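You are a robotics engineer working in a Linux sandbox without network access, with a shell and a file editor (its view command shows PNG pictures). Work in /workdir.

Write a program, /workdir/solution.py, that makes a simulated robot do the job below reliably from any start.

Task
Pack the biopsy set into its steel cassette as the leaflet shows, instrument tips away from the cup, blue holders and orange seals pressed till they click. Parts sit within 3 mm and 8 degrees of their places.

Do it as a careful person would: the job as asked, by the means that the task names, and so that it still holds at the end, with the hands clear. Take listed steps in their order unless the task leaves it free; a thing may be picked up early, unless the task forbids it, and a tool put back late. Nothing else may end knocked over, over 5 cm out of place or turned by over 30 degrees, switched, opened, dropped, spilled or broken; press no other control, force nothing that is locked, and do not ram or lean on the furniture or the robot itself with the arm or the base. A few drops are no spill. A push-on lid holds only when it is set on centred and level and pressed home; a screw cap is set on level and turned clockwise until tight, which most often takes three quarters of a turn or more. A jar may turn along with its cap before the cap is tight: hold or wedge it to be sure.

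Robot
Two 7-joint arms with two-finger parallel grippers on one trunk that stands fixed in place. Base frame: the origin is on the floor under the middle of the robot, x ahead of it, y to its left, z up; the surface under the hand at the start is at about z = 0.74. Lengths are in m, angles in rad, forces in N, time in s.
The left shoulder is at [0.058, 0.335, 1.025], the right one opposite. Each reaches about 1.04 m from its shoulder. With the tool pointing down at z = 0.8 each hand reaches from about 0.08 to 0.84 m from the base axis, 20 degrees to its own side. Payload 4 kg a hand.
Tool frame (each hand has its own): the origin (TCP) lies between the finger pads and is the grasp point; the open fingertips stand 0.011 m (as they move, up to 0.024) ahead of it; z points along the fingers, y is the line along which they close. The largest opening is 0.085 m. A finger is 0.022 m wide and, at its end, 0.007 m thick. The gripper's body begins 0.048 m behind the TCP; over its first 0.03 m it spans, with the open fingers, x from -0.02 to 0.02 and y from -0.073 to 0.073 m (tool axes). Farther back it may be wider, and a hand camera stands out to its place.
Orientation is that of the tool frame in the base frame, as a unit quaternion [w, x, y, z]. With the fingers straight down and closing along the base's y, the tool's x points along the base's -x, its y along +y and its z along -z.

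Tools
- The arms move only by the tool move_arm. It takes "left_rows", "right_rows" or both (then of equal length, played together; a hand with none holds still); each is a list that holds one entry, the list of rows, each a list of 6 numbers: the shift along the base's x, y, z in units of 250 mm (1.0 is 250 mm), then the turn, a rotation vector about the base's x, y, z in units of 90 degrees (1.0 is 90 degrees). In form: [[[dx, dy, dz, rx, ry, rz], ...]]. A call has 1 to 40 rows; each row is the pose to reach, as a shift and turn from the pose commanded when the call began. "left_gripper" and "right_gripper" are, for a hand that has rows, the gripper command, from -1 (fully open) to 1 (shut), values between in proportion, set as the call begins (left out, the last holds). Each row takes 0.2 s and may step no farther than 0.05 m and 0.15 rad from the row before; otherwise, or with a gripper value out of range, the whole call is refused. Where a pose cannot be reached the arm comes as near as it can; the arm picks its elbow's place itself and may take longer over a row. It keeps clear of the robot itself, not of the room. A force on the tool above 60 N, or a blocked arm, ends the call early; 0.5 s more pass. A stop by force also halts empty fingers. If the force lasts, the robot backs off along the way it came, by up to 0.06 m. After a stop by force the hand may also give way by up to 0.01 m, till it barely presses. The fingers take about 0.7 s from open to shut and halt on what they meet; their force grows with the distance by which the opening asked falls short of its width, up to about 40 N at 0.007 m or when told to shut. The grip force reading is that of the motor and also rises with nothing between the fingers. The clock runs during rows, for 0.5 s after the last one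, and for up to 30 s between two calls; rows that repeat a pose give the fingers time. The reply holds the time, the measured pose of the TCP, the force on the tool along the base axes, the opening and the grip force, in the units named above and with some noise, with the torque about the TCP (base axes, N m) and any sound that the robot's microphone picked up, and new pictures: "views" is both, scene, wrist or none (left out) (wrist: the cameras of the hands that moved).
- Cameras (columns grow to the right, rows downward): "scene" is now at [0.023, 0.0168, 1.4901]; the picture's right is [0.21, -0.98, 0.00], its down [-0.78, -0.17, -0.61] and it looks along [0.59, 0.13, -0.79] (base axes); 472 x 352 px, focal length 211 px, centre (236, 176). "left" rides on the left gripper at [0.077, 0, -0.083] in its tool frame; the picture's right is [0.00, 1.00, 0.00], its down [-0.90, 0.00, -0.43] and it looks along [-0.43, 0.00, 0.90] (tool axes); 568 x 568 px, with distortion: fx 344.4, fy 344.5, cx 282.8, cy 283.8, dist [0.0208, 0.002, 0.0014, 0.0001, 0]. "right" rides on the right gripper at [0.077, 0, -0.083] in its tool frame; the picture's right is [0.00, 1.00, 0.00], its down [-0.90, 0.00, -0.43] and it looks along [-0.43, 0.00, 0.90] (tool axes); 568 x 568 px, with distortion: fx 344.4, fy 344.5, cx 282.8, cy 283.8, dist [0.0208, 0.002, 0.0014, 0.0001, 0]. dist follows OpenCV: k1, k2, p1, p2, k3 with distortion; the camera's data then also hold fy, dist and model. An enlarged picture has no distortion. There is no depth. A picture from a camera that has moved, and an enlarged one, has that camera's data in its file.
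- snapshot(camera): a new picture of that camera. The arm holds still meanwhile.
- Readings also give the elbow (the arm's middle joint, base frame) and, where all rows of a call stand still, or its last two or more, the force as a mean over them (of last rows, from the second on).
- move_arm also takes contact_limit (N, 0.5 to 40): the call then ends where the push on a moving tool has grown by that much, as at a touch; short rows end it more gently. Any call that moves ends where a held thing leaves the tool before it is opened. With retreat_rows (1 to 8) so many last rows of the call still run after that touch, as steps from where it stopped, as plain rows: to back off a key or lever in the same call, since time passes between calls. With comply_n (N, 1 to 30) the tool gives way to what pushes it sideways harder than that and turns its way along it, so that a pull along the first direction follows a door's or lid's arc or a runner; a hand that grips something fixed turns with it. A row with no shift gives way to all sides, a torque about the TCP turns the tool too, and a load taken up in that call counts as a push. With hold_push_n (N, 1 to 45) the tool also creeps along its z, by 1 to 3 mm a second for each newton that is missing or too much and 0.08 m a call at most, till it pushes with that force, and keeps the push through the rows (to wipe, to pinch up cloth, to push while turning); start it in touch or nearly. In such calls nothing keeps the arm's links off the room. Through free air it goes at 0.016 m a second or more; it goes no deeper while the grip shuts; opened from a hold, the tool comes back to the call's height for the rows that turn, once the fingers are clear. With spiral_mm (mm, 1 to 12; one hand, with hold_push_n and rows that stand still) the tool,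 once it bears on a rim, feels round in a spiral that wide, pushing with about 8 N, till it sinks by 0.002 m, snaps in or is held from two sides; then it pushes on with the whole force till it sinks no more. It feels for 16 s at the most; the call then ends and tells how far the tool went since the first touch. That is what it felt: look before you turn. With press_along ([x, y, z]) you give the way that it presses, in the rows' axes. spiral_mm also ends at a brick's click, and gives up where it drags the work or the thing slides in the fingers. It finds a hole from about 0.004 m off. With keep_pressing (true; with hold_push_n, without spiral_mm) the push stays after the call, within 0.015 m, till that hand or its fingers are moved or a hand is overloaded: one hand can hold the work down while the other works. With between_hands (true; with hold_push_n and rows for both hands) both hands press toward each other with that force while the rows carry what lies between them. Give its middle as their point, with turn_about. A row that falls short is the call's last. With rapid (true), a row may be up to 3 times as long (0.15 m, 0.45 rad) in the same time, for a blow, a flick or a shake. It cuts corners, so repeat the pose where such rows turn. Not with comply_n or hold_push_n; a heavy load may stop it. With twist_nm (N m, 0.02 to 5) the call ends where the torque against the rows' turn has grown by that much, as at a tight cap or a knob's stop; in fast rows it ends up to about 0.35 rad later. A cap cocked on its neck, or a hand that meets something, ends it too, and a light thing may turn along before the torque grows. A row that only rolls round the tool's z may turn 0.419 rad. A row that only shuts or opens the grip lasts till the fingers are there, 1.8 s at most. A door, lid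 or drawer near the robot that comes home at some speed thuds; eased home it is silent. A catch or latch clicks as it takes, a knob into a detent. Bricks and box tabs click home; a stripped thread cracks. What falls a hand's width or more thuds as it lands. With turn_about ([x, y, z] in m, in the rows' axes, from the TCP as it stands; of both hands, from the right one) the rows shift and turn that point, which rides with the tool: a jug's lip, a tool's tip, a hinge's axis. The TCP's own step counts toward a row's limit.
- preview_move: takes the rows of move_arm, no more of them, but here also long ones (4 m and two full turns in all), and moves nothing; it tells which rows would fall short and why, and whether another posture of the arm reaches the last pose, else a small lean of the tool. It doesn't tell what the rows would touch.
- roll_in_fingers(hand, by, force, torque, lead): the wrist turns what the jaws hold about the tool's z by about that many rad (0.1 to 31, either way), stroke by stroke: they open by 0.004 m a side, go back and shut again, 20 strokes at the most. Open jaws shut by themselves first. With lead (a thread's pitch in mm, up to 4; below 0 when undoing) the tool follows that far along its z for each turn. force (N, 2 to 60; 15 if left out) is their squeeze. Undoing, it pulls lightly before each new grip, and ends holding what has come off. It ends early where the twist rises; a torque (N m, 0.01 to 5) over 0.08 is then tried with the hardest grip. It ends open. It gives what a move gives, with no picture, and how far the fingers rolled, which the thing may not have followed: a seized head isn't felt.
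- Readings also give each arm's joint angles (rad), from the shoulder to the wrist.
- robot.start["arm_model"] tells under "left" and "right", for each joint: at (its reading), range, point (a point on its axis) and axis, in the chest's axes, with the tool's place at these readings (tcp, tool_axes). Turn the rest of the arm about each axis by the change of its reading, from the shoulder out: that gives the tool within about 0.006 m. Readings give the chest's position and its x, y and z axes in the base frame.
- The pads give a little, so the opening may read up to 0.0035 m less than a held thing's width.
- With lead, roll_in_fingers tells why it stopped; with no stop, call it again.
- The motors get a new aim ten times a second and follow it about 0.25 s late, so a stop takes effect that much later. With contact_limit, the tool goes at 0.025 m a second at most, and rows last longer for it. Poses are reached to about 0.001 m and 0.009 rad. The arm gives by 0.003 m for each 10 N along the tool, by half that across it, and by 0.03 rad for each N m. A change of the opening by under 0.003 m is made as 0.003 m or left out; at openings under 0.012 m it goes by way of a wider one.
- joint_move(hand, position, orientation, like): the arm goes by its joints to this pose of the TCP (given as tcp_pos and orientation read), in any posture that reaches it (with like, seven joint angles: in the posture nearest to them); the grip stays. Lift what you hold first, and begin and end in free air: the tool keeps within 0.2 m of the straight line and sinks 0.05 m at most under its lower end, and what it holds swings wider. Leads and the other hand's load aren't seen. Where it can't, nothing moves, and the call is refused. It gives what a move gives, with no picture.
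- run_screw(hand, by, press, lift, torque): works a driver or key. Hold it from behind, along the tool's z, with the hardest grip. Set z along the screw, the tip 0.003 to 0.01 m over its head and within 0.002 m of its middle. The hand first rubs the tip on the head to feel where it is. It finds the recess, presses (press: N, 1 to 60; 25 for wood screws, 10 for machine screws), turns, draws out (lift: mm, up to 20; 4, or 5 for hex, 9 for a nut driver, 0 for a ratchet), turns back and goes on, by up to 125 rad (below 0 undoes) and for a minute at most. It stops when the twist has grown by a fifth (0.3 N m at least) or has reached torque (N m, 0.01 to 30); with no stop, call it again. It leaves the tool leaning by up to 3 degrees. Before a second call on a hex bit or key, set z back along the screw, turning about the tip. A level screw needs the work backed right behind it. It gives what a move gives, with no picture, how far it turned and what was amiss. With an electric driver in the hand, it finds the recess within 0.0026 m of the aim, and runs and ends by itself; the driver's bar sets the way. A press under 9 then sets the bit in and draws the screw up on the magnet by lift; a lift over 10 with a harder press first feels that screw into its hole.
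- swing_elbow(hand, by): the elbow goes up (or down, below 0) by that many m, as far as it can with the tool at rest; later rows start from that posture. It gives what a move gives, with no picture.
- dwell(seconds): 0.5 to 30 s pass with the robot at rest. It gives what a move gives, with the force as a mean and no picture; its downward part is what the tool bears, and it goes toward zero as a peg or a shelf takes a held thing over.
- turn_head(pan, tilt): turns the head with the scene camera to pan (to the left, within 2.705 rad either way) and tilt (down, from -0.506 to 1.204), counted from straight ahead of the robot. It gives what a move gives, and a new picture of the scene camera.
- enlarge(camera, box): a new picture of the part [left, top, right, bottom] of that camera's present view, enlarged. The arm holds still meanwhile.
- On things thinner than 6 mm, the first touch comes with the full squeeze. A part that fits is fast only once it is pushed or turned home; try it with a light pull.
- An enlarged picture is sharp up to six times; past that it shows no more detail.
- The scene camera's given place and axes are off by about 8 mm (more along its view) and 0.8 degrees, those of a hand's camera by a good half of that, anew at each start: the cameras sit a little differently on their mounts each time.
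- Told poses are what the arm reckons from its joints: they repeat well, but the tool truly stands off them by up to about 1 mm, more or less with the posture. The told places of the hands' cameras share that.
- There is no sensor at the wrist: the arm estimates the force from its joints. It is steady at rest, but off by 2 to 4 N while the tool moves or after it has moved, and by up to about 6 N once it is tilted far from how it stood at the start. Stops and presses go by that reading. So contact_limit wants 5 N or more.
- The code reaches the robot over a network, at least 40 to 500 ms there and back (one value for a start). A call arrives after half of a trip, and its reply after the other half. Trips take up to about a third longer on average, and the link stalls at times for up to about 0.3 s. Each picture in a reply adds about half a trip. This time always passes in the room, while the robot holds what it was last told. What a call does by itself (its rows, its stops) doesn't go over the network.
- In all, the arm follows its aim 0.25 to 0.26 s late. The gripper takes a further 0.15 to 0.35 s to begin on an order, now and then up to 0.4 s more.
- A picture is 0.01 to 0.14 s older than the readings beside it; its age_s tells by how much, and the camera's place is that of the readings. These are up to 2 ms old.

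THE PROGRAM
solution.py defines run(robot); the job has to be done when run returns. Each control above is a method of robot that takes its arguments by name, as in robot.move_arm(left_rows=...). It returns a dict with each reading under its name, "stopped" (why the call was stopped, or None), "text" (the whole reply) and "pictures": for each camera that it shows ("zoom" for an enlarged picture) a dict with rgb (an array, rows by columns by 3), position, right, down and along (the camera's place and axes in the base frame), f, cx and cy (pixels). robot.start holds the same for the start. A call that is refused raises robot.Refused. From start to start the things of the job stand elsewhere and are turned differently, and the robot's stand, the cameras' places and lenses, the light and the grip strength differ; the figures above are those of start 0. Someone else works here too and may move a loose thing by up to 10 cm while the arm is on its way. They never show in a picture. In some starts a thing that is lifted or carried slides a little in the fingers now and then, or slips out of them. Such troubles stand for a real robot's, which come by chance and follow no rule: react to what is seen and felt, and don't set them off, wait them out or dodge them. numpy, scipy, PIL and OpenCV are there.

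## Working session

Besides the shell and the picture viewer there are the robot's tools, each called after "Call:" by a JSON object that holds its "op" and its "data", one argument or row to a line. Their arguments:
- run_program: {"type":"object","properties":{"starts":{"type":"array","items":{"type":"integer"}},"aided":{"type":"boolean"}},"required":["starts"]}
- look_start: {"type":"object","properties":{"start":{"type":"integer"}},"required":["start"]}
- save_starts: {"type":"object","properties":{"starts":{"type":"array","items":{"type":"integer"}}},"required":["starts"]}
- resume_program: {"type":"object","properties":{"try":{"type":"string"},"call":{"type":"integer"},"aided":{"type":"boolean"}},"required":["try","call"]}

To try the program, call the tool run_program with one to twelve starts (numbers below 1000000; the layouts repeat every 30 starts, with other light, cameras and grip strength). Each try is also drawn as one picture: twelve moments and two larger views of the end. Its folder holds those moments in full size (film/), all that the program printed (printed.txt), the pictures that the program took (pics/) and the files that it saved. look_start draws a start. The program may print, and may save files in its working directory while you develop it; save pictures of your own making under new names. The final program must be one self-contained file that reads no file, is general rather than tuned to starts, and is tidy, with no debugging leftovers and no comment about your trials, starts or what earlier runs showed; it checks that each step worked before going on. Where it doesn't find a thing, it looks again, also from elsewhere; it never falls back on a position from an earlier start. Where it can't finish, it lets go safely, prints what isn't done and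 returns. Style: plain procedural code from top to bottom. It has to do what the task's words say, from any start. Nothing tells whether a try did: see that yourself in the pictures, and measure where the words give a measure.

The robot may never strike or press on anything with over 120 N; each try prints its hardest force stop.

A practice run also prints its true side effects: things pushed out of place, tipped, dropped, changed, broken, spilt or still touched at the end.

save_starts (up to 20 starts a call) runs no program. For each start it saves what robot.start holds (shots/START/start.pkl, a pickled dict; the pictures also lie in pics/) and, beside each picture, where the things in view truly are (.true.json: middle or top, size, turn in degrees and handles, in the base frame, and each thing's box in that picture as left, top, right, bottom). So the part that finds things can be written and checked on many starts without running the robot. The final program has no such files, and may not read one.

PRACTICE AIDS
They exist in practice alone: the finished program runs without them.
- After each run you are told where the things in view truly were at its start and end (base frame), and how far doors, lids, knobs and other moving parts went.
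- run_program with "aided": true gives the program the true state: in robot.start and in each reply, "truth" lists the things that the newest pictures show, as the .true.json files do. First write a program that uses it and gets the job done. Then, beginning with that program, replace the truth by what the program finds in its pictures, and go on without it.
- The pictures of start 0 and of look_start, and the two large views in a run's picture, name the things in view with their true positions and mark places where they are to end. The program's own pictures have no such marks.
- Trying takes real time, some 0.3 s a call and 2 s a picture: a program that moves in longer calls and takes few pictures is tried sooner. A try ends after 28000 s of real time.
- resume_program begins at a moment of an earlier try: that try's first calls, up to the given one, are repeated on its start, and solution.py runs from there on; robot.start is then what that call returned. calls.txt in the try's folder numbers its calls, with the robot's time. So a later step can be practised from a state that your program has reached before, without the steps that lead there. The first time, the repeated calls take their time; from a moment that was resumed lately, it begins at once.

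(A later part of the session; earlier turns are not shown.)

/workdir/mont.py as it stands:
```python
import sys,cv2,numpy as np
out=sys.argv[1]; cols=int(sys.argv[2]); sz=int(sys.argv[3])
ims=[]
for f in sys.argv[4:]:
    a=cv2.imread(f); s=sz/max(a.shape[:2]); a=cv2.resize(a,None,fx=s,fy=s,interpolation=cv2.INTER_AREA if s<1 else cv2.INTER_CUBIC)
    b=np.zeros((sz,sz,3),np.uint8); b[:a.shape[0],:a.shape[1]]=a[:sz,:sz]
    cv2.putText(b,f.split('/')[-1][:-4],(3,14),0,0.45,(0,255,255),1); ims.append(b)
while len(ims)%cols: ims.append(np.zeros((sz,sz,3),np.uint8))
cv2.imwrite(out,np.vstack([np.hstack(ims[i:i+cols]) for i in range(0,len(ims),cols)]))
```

```bash
cd /workdir && cat runs/005_start0/log.txt
```

```text
left t 2.2 to [0.45 0.55 1.05] err mm [-0.8  0.1  0.1] deg [-0.11  0.    0.  ] F [0.7, 2.7, 0.8] w 0.0851 0.1 stop None
right t 4.2 to [0.665 0.1   1.05 ] err mm [ 0.3  0.  -0.3] deg [-0.03  0.27 -0.25] F [0.7, -0.4, 0.2] w 0.0851 0.1 stop None
right t 6.0 to [0.7  0.1  0.93] err mm [-23.1  -0.7  76.6] deg [  0.34 -41.55  -0.08] F [0.8, 0.0, 1.7] w 0.0851 0.1 stop None
time: 6.0
left_tcp_pos: [0.4491, 0.5502, 1.0501]
left_orientation: [0.0, 0.0, 1.0, 0.0]
left_ft_force: [1.6, 2.6, 0.6]
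left_wrist_torque: [-0.21, 0.16, -0.02]
left_gripper_width: 0.0851
left_grasp_force: 0.1
left_joint angles: [-1.236, 0.688, -1.375, 1.407, 0.672, 1.576, 3.061]
left_elbow: [0.136, 0.5812, 1.354]
right_tcp_pos: [0.6769, 0.0993, 1.0066]
right_orientation: [0.144, 0.0, 0.99, 0.003]
right_ft_force: [0.8, 0.0, 1.7]
right_wrist_torque: [-0.11, 0.04, 0.15]
right_gripper_width: 0.0851
right_grasp_force: 0.1
right_joint angles: [0.674, 1.175, -0.429, 0.037, 0.602, 1.702, 2.496]
right_elbow: [0.3662, -0.0929, 1.189]
right hand out of reach, approached as far as the arm can: row 4 (row 4: joint 4 at its end (1 is at the shoulder); short by 0.01 m and 0.105 rad)
right joints allow a turn about the tool's z of: [5.411, -0.524]
chest position: [-0.0001, 0.0001, 1.0248]
chest axes: [[1.0, 0.0, 0.0], [0.0, 1.0, 0.0], [0.0, 0.0, 1.0]]
head pan, tilt: [0.209, 0.918]
right t 7.0 to [0.735 0.1   0.9  ] err mm [-56.8  -0.5 101.9] deg [  0.23 -16.55   0.  ] F [2.1, 0.2, 0.6] w 0.0851 0.0 stop None
time: 7.0
left_tcp_pos: [0.4491, 0.5501, 1.05]
left_orientation: [0.0, 0.0, 1.0, 0.0]
left_ft_force: [1.6, 2.6, 0.5]
left_wrist_torque: [-0.22, 0.15, -0.06]
left_gripper_width: 0.0851
left_grasp_force: 0.1
left_joint angles: [-1.236, 0.688, -1.375, 1.407, 0.672, 1.576, 3.061]
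left_elbow: [0.1369, 0.5809, 1.354]
right_tcp_pos: [0.6782, 0.0995, 1.0019]
right_orientation: [0.144, 0.0, 0.99, 0.002]
right_ft_force: [2.1, 0.2, 0.6]
right_wrist_torque: [-0.08, 0.37, 0.04]
right_gripper_width: 0.0851
right_grasp_force: 0.0
right_joint angles: [0.67, 1.176, -0.426, 0.049, 0.6, 1.693, 2.492]
right_elbow: [0.3669, -0.0938, 1.1892]
right hand out of reach, approached as far as the arm can: row 1 (row 1: joint 4 at its end (1 is at the shoulder); short by 0.027 m and 0.07 rad)
right joints allow a turn about the tool's z of: [5.411, -0.524]
chest position: [-0.0001, 0.0001, 1.0248]
chest axes: [[1.0, 0.0, 0.0], [0.0, 1.0, 0.0], [0.0, 0.0, 1.0]]
head pan, tilt: [0.209, 0.918]
```

```bash
cd /workdir && cat > lib0.py <<'E'
import numpy as np, cv2, pickle, re
from scipy.spatial.transform import Rotation as Rot
DOWN=np.array([[-1,0,0],[0,1,0],[0,0,-1.]])
OUT=np.diag([1.,-1,-1])
S={'n':0}
def log(*a):
    with open('log.txt','a') as f: print(*a,file=f)
def q2R(q): return Rot.from_quat([q[1],q[2],q[3],q[0]]).as_matrix()
def rot(ax,deg): return Rot.from_rotvec(np.array(ax,float)*np.radians(deg)).as_matrix()
def Rz(d): return rot([0,0,1],d)
def Ry(d): return rot([0,1,0],d)
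def Rx(d): return rot([1,0,0],d)
def init(robot):
    S['robot']=robot; S['r']=robot.start
    for h in('left','right'): sync(h)
def sync(h):
    r=S['r']; S[h]=(np.array(r[h+'_tcp_pos']),q2R(r[h+'_orientation']))
def move(h,p=None,R=None,grip=None,step=0.04,ast=0.14,hold=0,**kw):
    p0,R0=S[h]
    p=p0 if p is None else np.array(p,float); R=R0 if R is None else R
    rv=Rot.from_matrix(R@R0.T).as_rotvec(); d=p-p0
    n=max(1,int(np.ceil(max(np.linalg.norm(d)/step,np.linalg.norm(rv)/ast))))
    rows=[list(d*k/n/0.25)+list(rv*k/n/(np.pi/2)) for k in range(1,n+1)]
    rows+= [rows[-1]]*hold
    a={h+'_rows':[[[float(x) for x in r] for r in rows]]}
    if grip is not None: a[h+'_gripper']=float(np.clip(1-2*grip/0.085,-1,1))
    r=S['robot'].move_arm(**a,**kw); S['r']=r
    S[h]=(p,R)
    e=np.array(r[h+'_tcp_pos'])-p
    ea=Rot.from_matrix(q2R(r[h+'_orientation'])@R.T).as_rotvec()
    extra=[l for l in r['text'].split('\n') if not re.match(r'(time|left_|right_|chest|head|(left|right) joints allow)',l)]
    log(h,'t',r['time'],'to',np.round(p,4),'err mm',np.round(e*1000,1),'deg',np.round(np.degrees(ea),2),'F',r[h+'_ft_force'],'w',r[h+'_gripper_width'],r[h+'_grasp_force'],'q',r[h+'_joint angles'],'stop',r['stopped'],extra)
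    if r['stopped'] or 'out of reach' in r['text']: sync(h)
    return r
def keep(r,h,name):
    p=dict(list(r['pictures'].values())[0]); p['reply']={k:v for k,v in r.items() if k!='pictures'}; p['hand']=h; p['last']={k:v for k,v in S['r'].items() if k!='pictures'}
    S['n']+=1
    pickle.dump(p,open(f"v{S['n']:03d}_{name}.pkl",'wb'))
    cv2.imwrite(f"v{S['n']:03d}_{name}.png",p['rgb'][:,:,::-1])
    return p
def snap(h,name='s'): return keep(S['robot'].snapshot(camera=h),h,name)
def zoom(h,b,name='z'): return keep(S['robot'].enlarge(camera=h,box=[int(x) for x in b]),h,name)
CAMP=np.array([0.077,0,-0.083]); CAMA=np.array([-0.43,0,0.903])
def aim(h,t,dist,R,**kw):
    return move(h,np.array(t)-R@(CAMP+CAMA*dist),R,**kw)
def zoomat(h,t,half,name):
    r=S['r']; p=np.array(r[h+'_tcp_pos']); R=q2R(r[h+'_orientation'])
    c=R.T@(np.array(t)-p)-CAMP
    z=c@CAMA; u=283+344*c[1]/z; v=284+344*(c@np.array([-0.903,0,-0.43]))/z
    s=max(47,344*half/z); u=np.clip(u,s,568-s); v=np.clip(v,s,568-s)
    return zoom(h,[u-s,v-s,u+s,v+s],name)
def truth(n): return [np.array(t['centre']) for t in S['robot'].start['truth'] if n in t['name']]
E
cat > e.py <<'E'
def run(robot):
    init(robot)
    bx,by=truth('board')[0][:2]
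    C=np.array([bx+0.08,by,0.752])
    move('left',[0.42,0.45,1.05],Rz(90)@DOWN); move('left',None,OUT)
    move('right',[0.45,-0.3,1.05],Rz(-90)@DOWN); move('right',None,OUT)
    h='right'
    L=Ry(-25.5)@OUT
    aim(h,C+[0.03,0,0],0.27,L,hold=2); snap(h,'cas')
    for dy in(-0.09,0,0.09): zoomat(h,C+[0,dy,0],0.08,'cas')
    for yaw,lean in((60,10),(-50,10),(0,0),(0,45),(110,0),(-100,0)):
        aim(h,C,0.27,Rz(yaw)@Ry(-lean)@OUT,hold=2); snap(h,'cas')
        for dy in(-0.07,0.07): zoomat(h,C+[0,dy,0],0.09,'cas')
    move(h,[0.5,-0.3,1.0],OUT)
    for n in('white','pink','cup','vial','block','seal','lid'):
        for t in truth(n):
            for lean in(25.5,-20):
                if t[0]>0.65 and lean<0: lean=0
                aim(h,t,0.22 if n!='vial' else 0.24,Ry(-lean)@OUT,hold=2); zoomat(h,t,{'block':0.05,'lid':0.16}.get(n,0.03),n)
    move(h,[0.4,-0.4,1.05],OUT)
    h='left'
    for n in('bar','depth'):
        for t in truth(n):
            for yaw,lean in((0,25.5),(0,-20),(70,-15),(-70,-15)):
                aim(h,t,0.22,Rz(yaw)@Ry(-lean)@OUT,hold=2); zoomat(h,t,0.075,n)
E
cat lib0.py e.py > solution.py
```

```text
(no output)
```

Call:
{"op": "run_program", "data": {
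  "starts": [6],
  "aided": true
}}

```text
start 6: the program ran to its end; ended at 120 s after 91 calls; force stops 0; side effects: none; picture: runs/006_start6/film.png
truly, at the start (base frame, m): ball probe middle [0.468, 0.104, 0.765], turned 180.0 degrees; blunt obturator middle [0.468, 0.172, 0.765], turned 180.0 degrees; tissue tamper middle [0.468, 0.07, 0.765], turned 180.0 degrees; depth gauge middle [0.467, 0.139, 0.765], turned -180.0 degrees; white guide bush middle [0.56, -0.325, 0.762], turned -90.0 degrees; black guide bush middle [0.56, -0.365, 0.762], turned -90.0 degrees; pink guide bush middle [0.668, -0.459, 0.754], turned -77.0 degrees; small steel cup middle [0.443, -0.499, 0.754], turned -86.0 degrees; steam indicator vial middle [0.716, -0.221, 0.756], turned -80.0 degrees; cassette lid middle [0.452, -0.1, 0.766], turned -90.0 degrees; notched silicone bar middle [0.659, 0.107, 0.754], turned -51.0 degrees; notched silicone bar middle [0.426, 0.284, 0.746], turned 26.0 degrees; silicone guide block middle [0.645, -0.355, 0.755], turned -90.0 degrees; tamper seal middle [0.342, -0.371, 0.749], turned -94.0 degrees; tamper seal middle [0.588, -0.469, 0.748], turned -125.0 degrees; biopsy set board middle [0.535, -0.1, 0.755], turned -90.0 degrees
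truly, at the end (base frame, m): ball probe middle [0.468, 0.104, 0.765], turned 180.0 degrees; blunt obturator middle [0.468, 0.172, 0.765], turned 180.0 degrees; tissue tamper middle [0.468, 0.07, 0.765], turned 180.0 degrees; depth gauge middle [0.467, 0.139, 0.765], turned -180.0 degrees; white guide bush middle [0.56, -0.325, 0.762], turned -90.0 degrees; small steel cup middle [0.443, -0.499, 0.754], turned -86.0 degrees; steam indicator vial middle [0.716, -0.221, 0.756], turned -80.0 degrees; cassette lid middle [0.452, -0.1, 0.766], turned -90.0 degrees; notched silicone bar middle [0.659, 0.107, 0.754], turned -51.0 degrees; notched silicone bar middle [0.426, 0.284, 0.746], turned 26.0 degrees; silicone guide block middle [0.645, -0.355, 0.755], turned -90.0 degrees; instrument cassette middle [0.615, -0.1, 0.775], turned -90.0 degrees; biopsy set board middle [0.535, -0.1, 0.755], turned -90.0 degrees; biopsy set leaflet middle [0.859, -0.141, 0.873], turned -96.0 degrees
```

```bash
cd /workdir; cut -c1-260 runs/006_start6/log.txt | head -14; grep -c reach runs/006_start6/log.txt; ls runs/006_start6 | grep png | tr '\n' ' '
```

```text
left t 3.1 to [0.42 0.45 1.05] err mm [ 0.4  0.9 -0.6] deg [-0.24  0.24 -0.16] F [1.3, 1.2, -1.5] w 0.0851 0.1 q [-0.248, 0.182, 0.099, 1.644, -0.021, 1.319, 1.923] stop None []
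left t 6.2 to [0.42 0.45 1.05] err mm [0.4 0.2 0.2] deg [-0.34  0.23 -0.11] F [1.1, 0.6, -1.5] w 0.0851 0.0 q [-0.105, 0.182, 0.272, 1.649, -0.054, 1.323, 0.389] stop None []
right t 9.4 to [ 0.45 -0.3   1.05] err mm [-0.3  0.3  0.1] deg [ 0.08  0.08 -0.16] F [1.9, 0.3, 0.7] w 0.0851 0.0 q [-0.696, 0.387, -1.093, 1.587, 0.346, 1.382, 1.136] stop None []
right t 12.6 to [ 0.45 -0.3   1.05] err mm [-0.4  0.1 -0.2] deg [0.23 0.   0.  ] F [1.0, 1.0, 0.1] w 0.0851 0.1 q [-0.475, 0.278, -0.716, 1.595, 0.183, 1.337, -0.264] stop None []
right t 15.4 to [ 0.6111 -0.1     0.914 ] err mm [ 0.   0.5 -0.6] deg [-0.22 -0.04 -0.05] F [-1.2, 0.1, -0.2] w 0.0851 0.0 q [0.23, 0.611, -0.426, 1.632, 0.777, 0.691, -1.093] stop None []
right t 19.9 to [ 0.6203 -0.0908  0.9172] err mm [ 0.1  0.3 -0.1] deg [ 0.01  0.07 -0.02] F [-1.0, -1.6, 0.9] w 0.0851 0.1 q [-0.073, 0.897, -0.918, 1.222, 0.646, 1.166, 0.26] stop None []
right t 25.2 to [ 0.6218 -0.1081  0.9172] err mm [0.6 0.4 0. ] deg [ 0.09 -0.04  0.02] F [0.1, 0.7, -1.3] w 0.0851 0.0 q [0.297, 0.799, -0.347, 1.133, 0.445, 1.241, -1.56] stop None []
right t 29.1 to [ 0.6541 -0.1     0.9128] err mm [ 0.1  0.5 -0.1] deg [ 0.    0.   -0.34] F [1.0, -0.7, -0.3] w 0.0851 0.0 q [0.159, 0.97, -0.6, 0.86, 0.49, 1.422, -0.611] stop None []
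right t 33.8 to [ 0.5289 -0.1     0.8934] err mm [-0.3  0.1 -0.1] deg [-0.02  0.08 -0.26] F [0.6, -0.8, -0.5] w 0.0851 0.1 q [0.618, 0.508, -0.166, 2.178, 1.854, 0.604, -2.456] stop None []
right t 40.3 to [ 0.6016 -0.0633  0.9128] err mm [ 0.2 -0.  -0.1] deg [-0.07 -0.09 -0.05] F [0.9, 0.4, 1.1] w 0.0851 0.2 q [0.063, 1.028, -1.072, 1.042, 0.857, 1.478, 0.991] stop None []
right t 46.3 to [ 0.6082 -0.1385  0.9128] err mm [-1.5 11.3 -0.6] deg [ -0.06   0.25 -23.03] F [0.8, 0.7, 1.0] w 0.0851 0.0 q [-0.089, 1.414, -1.929, 1.138, 1.571, 1.963, 3.058] stop None ['right hand out of reach, approached as far as the arm can: row 17 (row
right t 48.5 to [ 0.5 -0.3  1. ] err mm [105.9 171.9 -87.4] deg [  -0.14   -0.   -122.61] F [1.7, 0.4, 0.1] w 0.0851 0.1 q [-0.065, 1.471, -2.051, 1.148, 1.679, 2.051, 3.061] stop None ['right hand out of reach, approached as far as the arm can: row 1 (row 1: 
right t 49.6 to [ 0.5261 -0.325   0.874 ] err mm [ 78.9 196.6  38.5] deg [  27.36   14.57 -119.62] F [0.4, 1.2, 1.1] w 0.0851 0.0 q [-0.068, 1.471, -2.049, 1.164, 1.681, 2.047, 3.06] stop None ['right hand out of reach, approached as far as the arm can: row 1 
right t 50.9 to [ 0.6161 -0.325   0.8647] err mm [-11.2 196.7  47.8] deg [ -21.    -12.04 -120.7 ] F [0.4, 1.2, 1.2] w 0.0851 0.0 q [-0.068, 1.471, -2.049, 1.164, 1.681, 2.047, 3.06] stop None ['right hand out of reach, approached as far as the arm can: row 1 
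21
film.png v001_cas.png v002_cas.png v003_cas.png v004_cas.png v005_cas.png v006_cas.png v007_cas.png v008_cas.png v009_cas.png v010_cas.png v011_cas.png v012_cas.png v013_cas.png v014_cas.png v015_cas.png v016_cas.png v017_cas.png v018_cas.png v019_cas.png v020_cas.png v021_cas.png v022_cas.png v023_white.png v024_white.png v025_pink.png v026_pink.png v027_cup.png v028_cup.png v029_vial.png v030_vial.png v031_block.png v032_block.png v033_seal.png v034_seal.png v035_seal.png v036_seal.png v037_lid.png v038_lid.png v039_bar.png v040_bar.png v041_bar.png v042_bar.png v043_bar.png v044_bar.png v045_bar.png v046_bar.png v047_depth.png v048_depth.png v049_depth.png v050_depth.png 
```

```bash
cd /workdir && d=runs/006_start6; python3 mont.py m.png 3 568 $d/v001*g $d/v002*g $d/v004*g $d/v006*g $d/v007*g $d/v015*g $d/v016*g $d/v018*g $d/v019*g;  python3 mont.py m2.png 4 480 $d/v039*g $d/v04*g $d/v050*g
```

```text
(no output)
```

View /workdir/m.png

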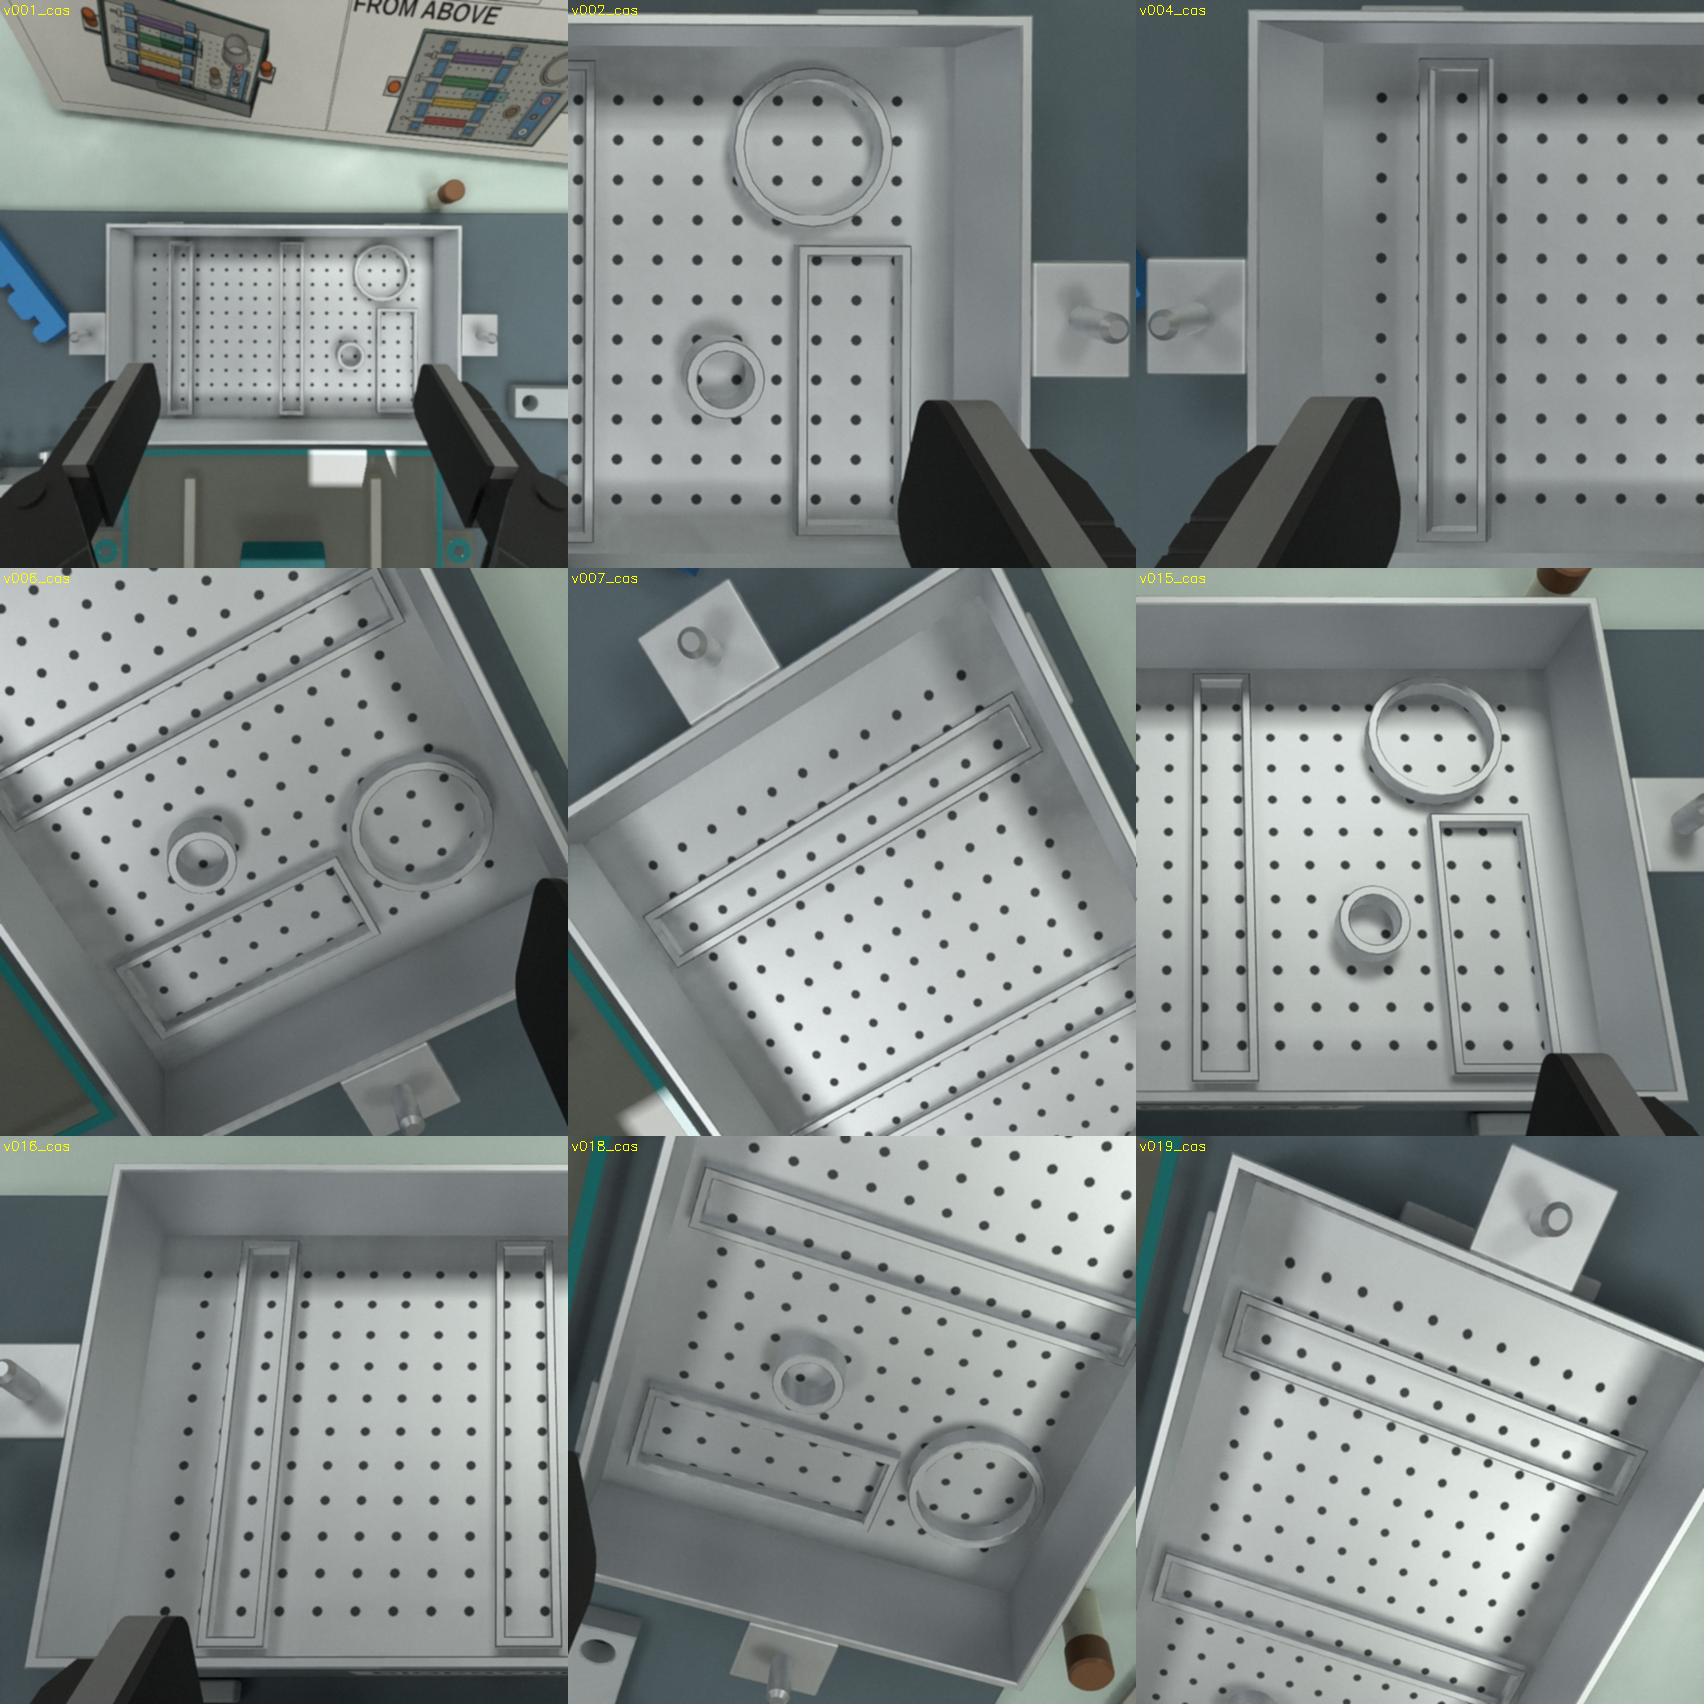

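View /workdir/m2.png

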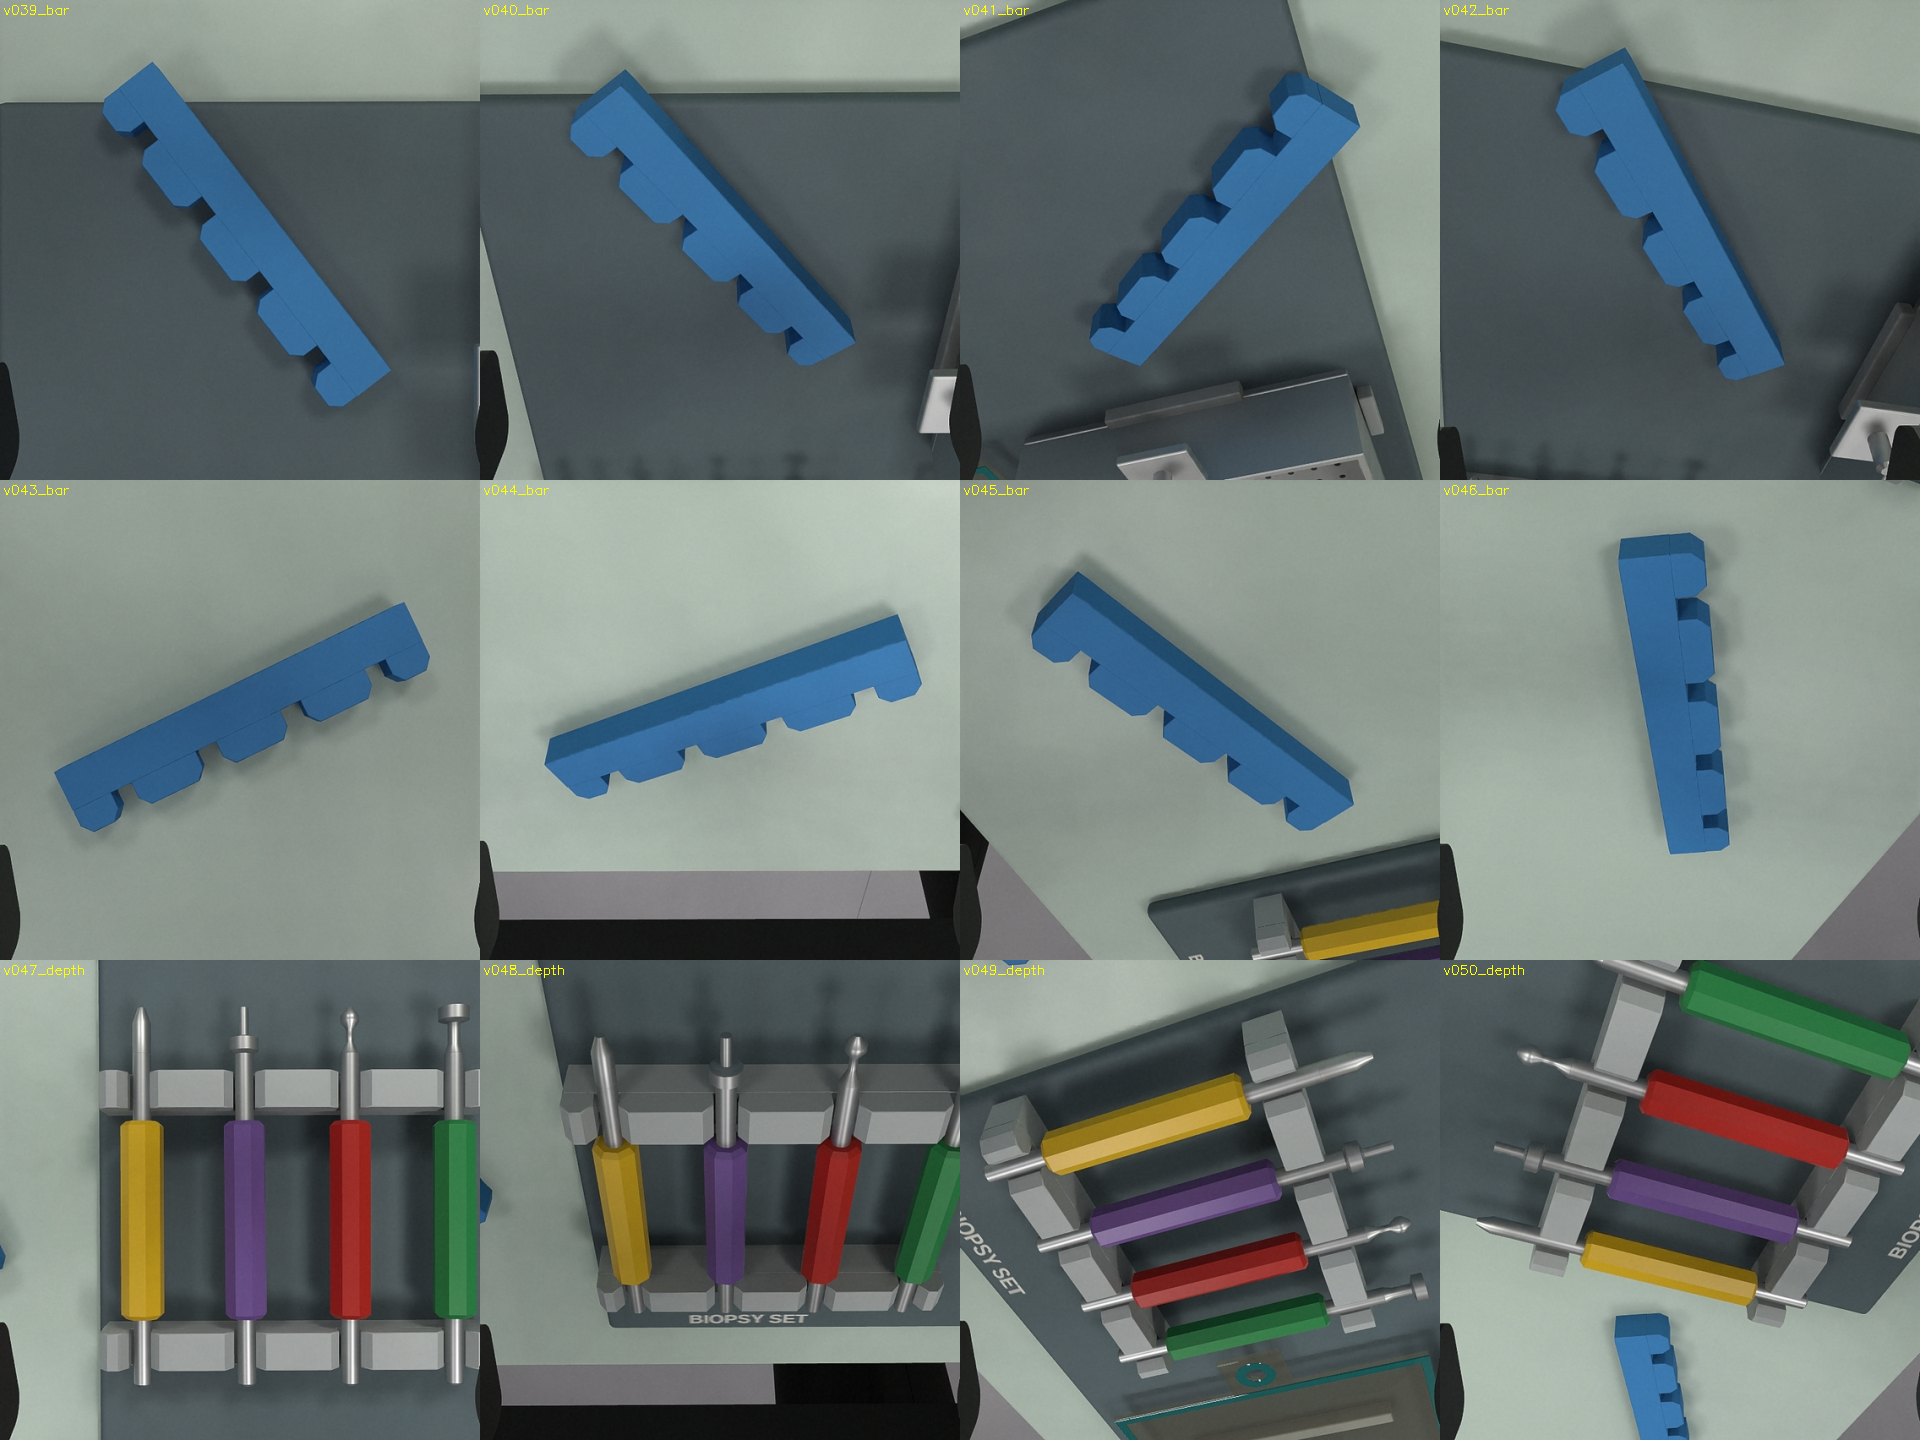

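```bash
cd /workdir && cat > off.py <<'E'
import numpy as np, cv2, pickle, glob
from scipy.spatial.transform import Rotation as Rot
from scipy.optimize import least_squares
np.set_printoptions(precision=4,suppress=True,linewidth=160)
def q2R(q): return Rot.from_quat([q[1],q[2],q[3],q[0]]).as_matrix()
def load(f):
    p=pickle.load(open(f,'rb')); p['name']=f.split('/')[-1][:-4]
    p['R']=np.array([p['right'],p['down'],p['along']]).T
    u,_,vt=np.linalg.svd(p['R']); p['R']=u@vt
    p['t']=np.array(p['position'])
    return p
def corr(p,x):
    q=dict(p); q['t']=p['t']+p['R']@x[:3]; q['R']=p['R']@Rot.from_rotvec(x[3:6]).as_matrix(); return q
def proj(p,X):
    c=(np.asarray(X)-p['t'])@p['R']; x=c[...,0]/c[...,2]; y=c[...,1]/c[...,2]
    if 'dist' in p:
        k1,k2,p1,p2,k3=p['dist']; r=x*x+y*y; g=1+k1*r+k2*r*r+k3*r**3
        x,y=x*g+2*p1*x*y+p2*(r+2*x*x),y*g+p1*(r+2*y*y)+2*p2*x*y
    return np.stack([p['cx']+p['f']*x,p['cy']+p.get('fy',p['f'])*y],-1)
def rays(p,uv):
    uv=np.asarray(uv,float).reshape(-1,1,2)
    K=np.array([[p['f'],0,p['cx']],[0,p.get('fy',p['f']),p['cy']],[0,0,1]])
    n=cv2.undistortPoints(uv,K,np.array(p.get('dist',np.zeros(5)),float)).reshape(-1,2)
    return np.c_[n,np.ones(len(n))]@p['R'].T
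def onz(p,uv,z):
    d=rays(p,uv); return p['t']+d*((z-p['t'][2])/d[:,2:])
def dots(p,z=0.751):
    g=cv2.cvtColor(p['rgb'],cv2.COLOR_RGB2GRAY).astype(np.float32)
    dist=(p['t'][2]-z)/-p['R'][2,2]; r=0.0014*p['f']/dist
    k=int(r*2)*2+3
    bg=cv2.morphologyEx(cv2.GaussianBlur(g,(0,0),0.7),cv2.MORPH_CLOSE,cv2.getStructuringElement(cv2.MORPH_ELLIPSE,(k,k)))
    d=1-g/np.maximum(bg,1)
    n,lab,st,c=cv2.connectedComponentsWithStats(((d>0.3)&(bg>60)).astype(np.uint8))
    out=[]
    for i in range(1,n):
        x,y,w,h,a=st[i]
        if a<1.5*r*r or a>6*r*r or max(w,h)>1.45*min(w,h)+1 or x<2 or y<2 or x+w>566 or y+h>566: continue
        W=np.clip(d[y-1:y+h+1,x-1:x+w+1]-0.12,0,0.35); Y,X=np.mgrid[y-1:y+h+1,x-1:x+w+1]
        out.append([(W*X).sum()/W.sum(),(W*Y).sum()/W.sum(),a])
    return np.array(out)
def ortho(p,O,A,B,ra,rb,res=0.0002):
    a=np.arange(ra[0],ra[1],res); b=np.arange(rb[0],rb[1],res)
    X=np.array(O)+a[None,:,None]*np.array(A)+b[:,None,None]*np.array(B)
    uv=proj(p,X).astype(np.float32)
    return cv2.remap(p['rgb'][:,:,::-1],uv[...,0],uv[...,1],cv2.INTER_CUBIC)
E
cat > cal1.py <<'E'
from off import *
V=[load(f) for f in sorted(glob.glob('runs/006_start6/v0*_cas.pkl'))]
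for p in V[:3]: print(p['name'],{k:p[k] for k in p if k in('f','fy','cx','cy','dist','position','along','age_s')},list(p['reply'].keys())[:5])
D=[dots(p) for p in V]
P=onz(V[0],D[0][:,:2],0.751)-[0.615,-0.1,0]
m=(abs(P[:,0])<0.068)&(abs(P[:,1])<0.11)
print(len(P),m.sum(),np.unique(np.round(P[m,0],3)),np.unique(np.round(P[m,1],3)))
E
python3 cal1.py
```

```text
v001_cas {'position': array([ 0.6458, -0.1013,  1.0216]), 'along': array([-0.0023, -0.0042, -1.    ]), 'f': 344.4, 'cx': 282.8, 'cy': 283.8, 'fy': 344.5, 'dist': array([0.0208, 0.002 , 0.0014, 0.0001, 0.    ]), 'age_s': 0.053} ['stopped', 'text', 'taken', 'truth']
v002_cas {'position': array([ 0.6458, -0.1014,  1.0217]), 'along': array([-0.0023, -0.0042, -1.    ]), 'f': 962.6, 'cx': -32.5, 'cy': 178.1, 'age_s': 0.037} ['stopped', 'text', '2.80 times; it has an f, cx and cy of its own', 'truth']
v003_cas {'position': array([ 0.6458, -0.1013,  1.0216]), 'along': array([-0.0024, -0.0042, -1.    ]), 'f': 960.8, 'cx': 286.1, 'cy': 178.3, 'age_s': 0.025} ['stopped', 'text', '2.79 times; it has an f, cx and cy of its own', 'truth']
201 180 [-0.06  -0.049 -0.048 -0.038 -0.037 -0.032 -0.026 -0.015 -0.014 -0.004 -0.003  0.007  0.008  0.018  0.019  0.029  0.03   0.031  0.041  0.042  0.052  0.053
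  0.057] [-0.104 -0.093 -0.092 -0.082 -0.081 -0.07  -0.065 -0.06  -0.059 -0.048 -0.047 -0.037 -0.036 -0.025 -0.014 -0.003  0.008  0.009  0.019  0.02   0.031  0.042
  0.053  0.054  0.065  0.076  0.098  0.099  0.101]
```

```bash
cd /workdir && cat > cal1.py <<'E'
from off import *
V=[load(f) for f in sorted(glob.glob('runs/006_start6/v0*_cas.pkl'))]
D=[dots(p) for p in V]
C0=np.array([0.615,-0.1,0.751])
def grid(x,ij):
    P=np.c_[ij*x[10:12],np.zeros(len(ij))]
    return C0+x[6:9]+P@Rot.from_rotvec([0,0,x[9]]).as_matrix().T
x=np.zeros(12); x[10:]=0.0112
def assoc(x,k,off=(0,0),tol=0.003):
    P=onz(corr(V[k],x),D[k][:,:2],C0[2]+x[8])[:,:2]-C0[:2]-x[6:8]-off
    ij=np.round(P/x[10:12]); m=(np.linalg.norm(P-ij*x[10:12],axis=1)<tol)&(abs(ij[:,0])<=5)&(abs(ij[:,1])<=9)
    return ij[m],D[k][m,:2]
A={}
for k in range(4): A[k]=assoc(x,k,(-0.004,-0.003))
def res(x,prior=True):
    r=[((proj(corr(V[k],x),grid(x,ij))-uv)*344/V[k]['f']).ravel() for k,(ij,uv) in A.items()]
    return np.concatenate(r+[x[:3]/0.005*.1,x[3:6]/0.008*.1,x[6:9]/0.0005*.1])
x=least_squares(res,x,loss='soft_l1',f_scale=0.2,x_scale=0.001).x
for it in range(3):
    for k in range(len(V)): A[k]=assoc(x,k,tol=0.004 if it==0 else 0.002)
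    x=least_squares(res,x,loss='soft_l1',f_scale=0.2,x_scale=0.001).x
    print(x*1000,np.median(abs(res(x))))
# per view refinement
out={}
for k,(ij,uv) in A.items():
    p=corr(V[k],x)
    f=lambda y:((proj(corr(p,y),grid(x,ij))-uv)).ravel()
    s=least_squares(f,np.zeros(6),loss='cauchy',f_scale=0.2,x_scale=0.001)
    q=corr(p,s.x); out[V[k]['name']]=q
    e=(onz(p,uv,C0[2]+x[8])-grid(x,ij))
    print(V[k]['name'],len(ij),'floor err mm',np.median(e,0)[:2]*1000,'pose',(p['R']@s.x[:3]*1000).round(2),np.degrees(p['R']@s.x[3:]).round(2),'res px',np.median(abs(s.fun)).round(3))
pickle.dump((out,x),open('cas6.pkl','wb'))
E
python3 cal1.py
```

```text
[  -5.9382   -8.1547 -140.7979   -1.665     2.8976    1.2819  -13.7672    1.7622    1.2543   -5.5329   17.0334   17.0389] 0.11577983681371593
[  -6.3245   -4.1065 -147.1802    1.4265    3.7461   -7.5581  -17.2048    1.3342    1.8948    3.0764   17.2527   17.258 ] 0.12538141622172738
[  -5.5495   -3.8803 -147.4078    0.2288    4.9509  -10.684   -17.9664   -0.1506    1.9153    5.9889   17.2648   17.2676] 0.12725120279566823
v001_cas 178 floor err mm [0.1897 0.1458] pose [-0.51 -0.56 -0.15] [ 0.06 -0.04 -0.  ] res px 0.036
v002_cas 78 floor err mm [-0.136  -0.2177] pose [ 0.01 -0.39 -0.2 ] [ 0.07 -0.01 -0.01] res px 0.018
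v003_cas 133 floor err mm [-0.0844 -0.0867] pose [ 0.02 -0.65 -0.09] [ 0.1  -0.01 -0.01] res px 0.018
v004_cas 74 floor err mm [-0.0811 -0.0673] pose [ 0.01 -0.98 -0.31] [ 0.15 -0.01 -0.01] res px 0.017
v005_cas 132 floor err mm [-0.0106  0.1442] pose [-1.    0.44 -0.12] [-0.08 -0.14  0.02] res px 0.036
v006_cas 92 floor err mm [ 0.0701 -0.2177] pose [-0.85  0.96 -0.15] [-0.1  -0.1   0.02] res px 0.017
v007_cas 96 floor err mm [ 0.1427 -0.166 ] pose [-1.01  0.61  0.03] [-0.06 -0.12  0.02] res px 0.02
v008_cas 159 floor err mm [ 0.2234 -0.09  ] pose [-0.04 -1.09 -0.04] [0.16 0.02 0.01] res px 0.045
v009_cas 107 floor err mm [-0.2087 -0.0304] pose [ 0.12 -0.93  0.13] [ 0.13 -0.02  0.  ] res px 0.018
v010_cas 109 floor err mm [-0.0848 -0.1545] pose [ 0.28 -0.83  0.14] [0.12 0.01 0.01] res px 0.02
v011_cas 146 floor err mm [0.1134 0.0908] pose [-0.08  0.66 -0.09] [-0.09  0.01  0.04] res px 0.032
v012_cas 77 floor err mm [-0.2114 -0.2775] pose [ 0.07  0.57 -0.05] [-0.04 -0.01  0.02] res px 0.019
v013_cas 85 floor err mm [-0.2163 -0.1984] pose [ 0.18  0.54 -0.07] [-0.04 -0.    0.02] res px 0.014
v014_cas 162 floor err mm [0.1316 0.5946] pose [-0.18 -1.75  0.48] [0.16 0.01 0.01] res px 0.029
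v015_cas 72 floor err mm [-0.0807  0.4887] pose [-0.06 -1.6   0.49] [ 0.17 -0.01  0.01] res px 0.015
v016_cas 80 floor err mm [-0.2363  0.2665] pose [ 0.08 -1.91  0.66] [0.21 0.01 0.02] res px 0.016
v017_cas 1 floor err mm [0.7369 0.6016] pose [-0.63 -0.35  0.16] [-0.01  0.01 -0.01] res px 0.0
v018_cas 7 floor err mm [0.0869 0.1863] pose [-7.63 -2.09 -1.47] [ 0.09 -0.83  0.42] res px 0.029Traceback (most recent call last):
  File "/workdir/cal1.py", line 30, in <module>
    e=(onz(p,uv,C0[2]+x[8])-grid(x,ij))
       ~~~^^^^^^^^^^^^^^^^^
  File "/workdir/off.py", line 26, in onz
    d=rays(p,uv); return p['t']+d*((z-p['t'][2])/d[:,2:])
  File "/workdir/off.py", line 23, in rays
    n=cv2.undistortPoints(uv,K,np.array(p.get('dist',np.zeros(5)),float)).reshape(-1,2)
      ~~~~~~~~~~~~~~~~~~~^^^^^^^^^^^^^^^^^^^^^^^^^^^^^^^^^^^^^^^^^^^^^^^^
cv2.error: OpenCV(4.12.0) /io/opencv/modules/calib3d/src/undistort.dispatch.cpp:347: error: (-215:Assertion failed) CV_IS_MAT(_src) && CV_IS_MAT(_dst) && (_src->rows == 1 || _src->cols == 1) && (_dst->rows == 1 || _dst->cols == 1) && _src->cols + _src->rows - 1 == _dst->rows + _dst->cols - 1 && (CV_MAT_TYPE(_src->type) == CV_32FC2 || CV_MAT_TYPE(_src->type) == CV_64FC2) && (CV_MAT_TYPE(_dst->type) == CV_32FC2 || CV_MAT_TYPE(_dst->type) == CV_64FC2) in function 'cvUndistortPointsInternal'
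```

```bash
cd /workdir && cat > e.py <<'E'
def Q(R):
    q=Rot.from_matrix(R).as_quat(); return [float(q[3]),float(q[0]),float(q[1]),float(q[2])]
def jm(h,p,R,like=None):
    kw={'like':like} if like else {}
    r=S['robot'].joint_move(hand=h,position=[float(x) for x in p],orientation=Q(R),**kw); S['r']=r
    log('JM',r['time'],r[h+'_tcp_pos'],r[h+'_joint angles'],[l for l in r['text'].split('\n') if not re.match(r'(time|left_|right_|chest|head|(left|right) joints allow)',l)]); S[h]=(np.array(p),R)
def run(robot):
    init(robot)
    bx,by=truth('board')[0][:2]
    C=np.array([bx+0.08,by,0.752])
    r=robot.preview_move(right_rows=[[[0,0,0,0,0,0.5],[0,0,0,0,0,1.5]]]); log(r)
    r=robot.preview_move(right_rows=[[[0,0,0,0,0,-0.5],[0,0,0,0,0,-1.5]]]); log(r)
    jm('left',[0.42,0.45,1.05],OUT,[-0.1,0.2,0.2,1.6,0,1.3,0.3])
    jm('right',[0.45,-0.3,1.05],OUT,[0,0.3,0,1.6,0,1.3,0])
    h='right'
    for yaw,lean,d,dx,dy in((0,25,0.27,0.02,0),(0,25,0.4,0,0),(0,25,0.2,0.02,-0.06),(0,25,0.2,0.02,0.06),(80,10,0.3,0,0),(80,10,0.22,0,-0.05),(0,0,0.27,0,0),(-60,10,0.27,0,0),(-60,10,0.35,0,0)):
        aim(h,C+[dx,dy,0],d,Rz(yaw)@Ry(-lean)@OUT,hold=2); zoomat(h,C+[0,dy,0],0.15 if dy==0 else 0.1,'cas')
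    move(h,[0.5,-0.3,1.0],OUT)
    for n in('white','pink','cup','vial','block','seal','lid'):
        for t in truth(n):
            for yaw,lean in((0,25.5),(0,-25),(90,-25)):
                if t[0]>0.65 and lean<0 and yaw==0: lean=-10
                aim(h,t,0.22 if n!='vial' else 0.24,Rz(yaw)@Ry(-lean)@OUT,hold=2); zoomat(h,t,{'block':0.05,'lid':0.16}.get(n,0.03),n)
    move(h,[0.4,-0.3,1.05],OUT)
    move('left',[0.42,0.10,0.92],Rz(-90)@OUT)
    move('right',[0.42,-0.12,0.95],Rx(70)@Rz(-90)@OUT)
    for w in(0.085,0.04,0.023,0.012,0.0):
        move('left',None,None,grip=w,hold=5); zoomat('right',[0.42,0.10,0.96],0.1,'grip')
    move('left',[0.42,0.12,0.92],OUT); snap('right','grip')
    move('left',[0.42,0.12,0.92],Rz(90)@OUT); snap('right','grip')
    move('left',None,None,grip=0.02,hold=5); zoomat('right',[0.42,0.12,0.96],0.1,'grip')
E
cat lib0.py e.py > solution.py
```

```text
(no output)
```

Call:
{"op": "run_program", "data": {
  "starts": [6],
  "aided": true
}}

```text
start 6: the program ran to its end; ended at 164 s after 90 calls; force stops 0; side effects: none; picture: runs/007_start6/film.png
truly, at the start (base frame, m): ball probe middle [0.468, 0.104, 0.765], turned 180.0 degrees; blunt obturator middle [0.468, 0.172, 0.765], turned 180.0 degrees; tissue tamper middle [0.468, 0.07, 0.765], turned 180.0 degrees; depth gauge middle [0.467, 0.139, 0.765], turned -180.0 degrees; white guide bush middle [0.56, -0.325, 0.762], turned -90.0 degrees; black guide bush middle [0.56, -0.365, 0.762], turned -90.0 degrees; pink guide bush middle [0.668, -0.459, 0.754], turned -77.0 degrees; small steel cup middle [0.443, -0.499, 0.754], turned -86.0 degrees; steam indicator vial middle [0.716, -0.221, 0.756], turned -80.0 degrees; cassette lid middle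 [0.452, -0.1, 0.766], turned -90.0 degrees; notched silicone bar middle [0.659, 0.107, 0.754], turned -51.0 degrees; notched silicone bar middle [0.426, 0.284, 0.746], turned 26.0 degrees; silicone guide block middle [0.645, -0.355, 0.755], turned -90.0 degrees; tamper seal middle [0.342, -0.371, 0.749], turned -94.0 degrees; tamper seal middle [0.588, -0.469, 0.748], turned -125.0 degrees; biopsy set board middle [0.535, -0.1, 0.755], turned -90.0 degrees
truly, at the end (base frame, m): ball probe middle [0.468, 0.104, 0.765], turned 180.0 degrees; blunt obturator middle [0.468, 0.172, 0.765], turned 180.0 degrees; tissue tamper middle [0.468, 0.07, 0.765], turned 180.0 degrees; depth gauge middle [0.467, 0.139, 0.765], turned -180.0 degrees; white guide bush middle [0.56, -0.325, 0.762], turned -90.0 degrees; small steel cup middle [0.443, -0.499, 0.754], turned -86.0 degrees; cassette lid middle [0.452, -0.1, 0.766], turned -90.0 degrees; notched silicone bar middle [0.659, 0.107, 0.754], turned -51.0 degrees; notched silicone bar middle [0.426, 0.284, 0.746], turned 26.0 degrees; silicone guide block middle [0.645, -0.355, 0.755], turned -90.0 degrees; biopsy set board middle [0.535, -0.1, 0.755], turned -90.0 degrees; instrument cassette middle [0.615, -0.1, 0.775], turned -90.0 degrees; biopsy set leaflet middle [0.859, -0.141, 0.873], turned -96.0 degrees
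```

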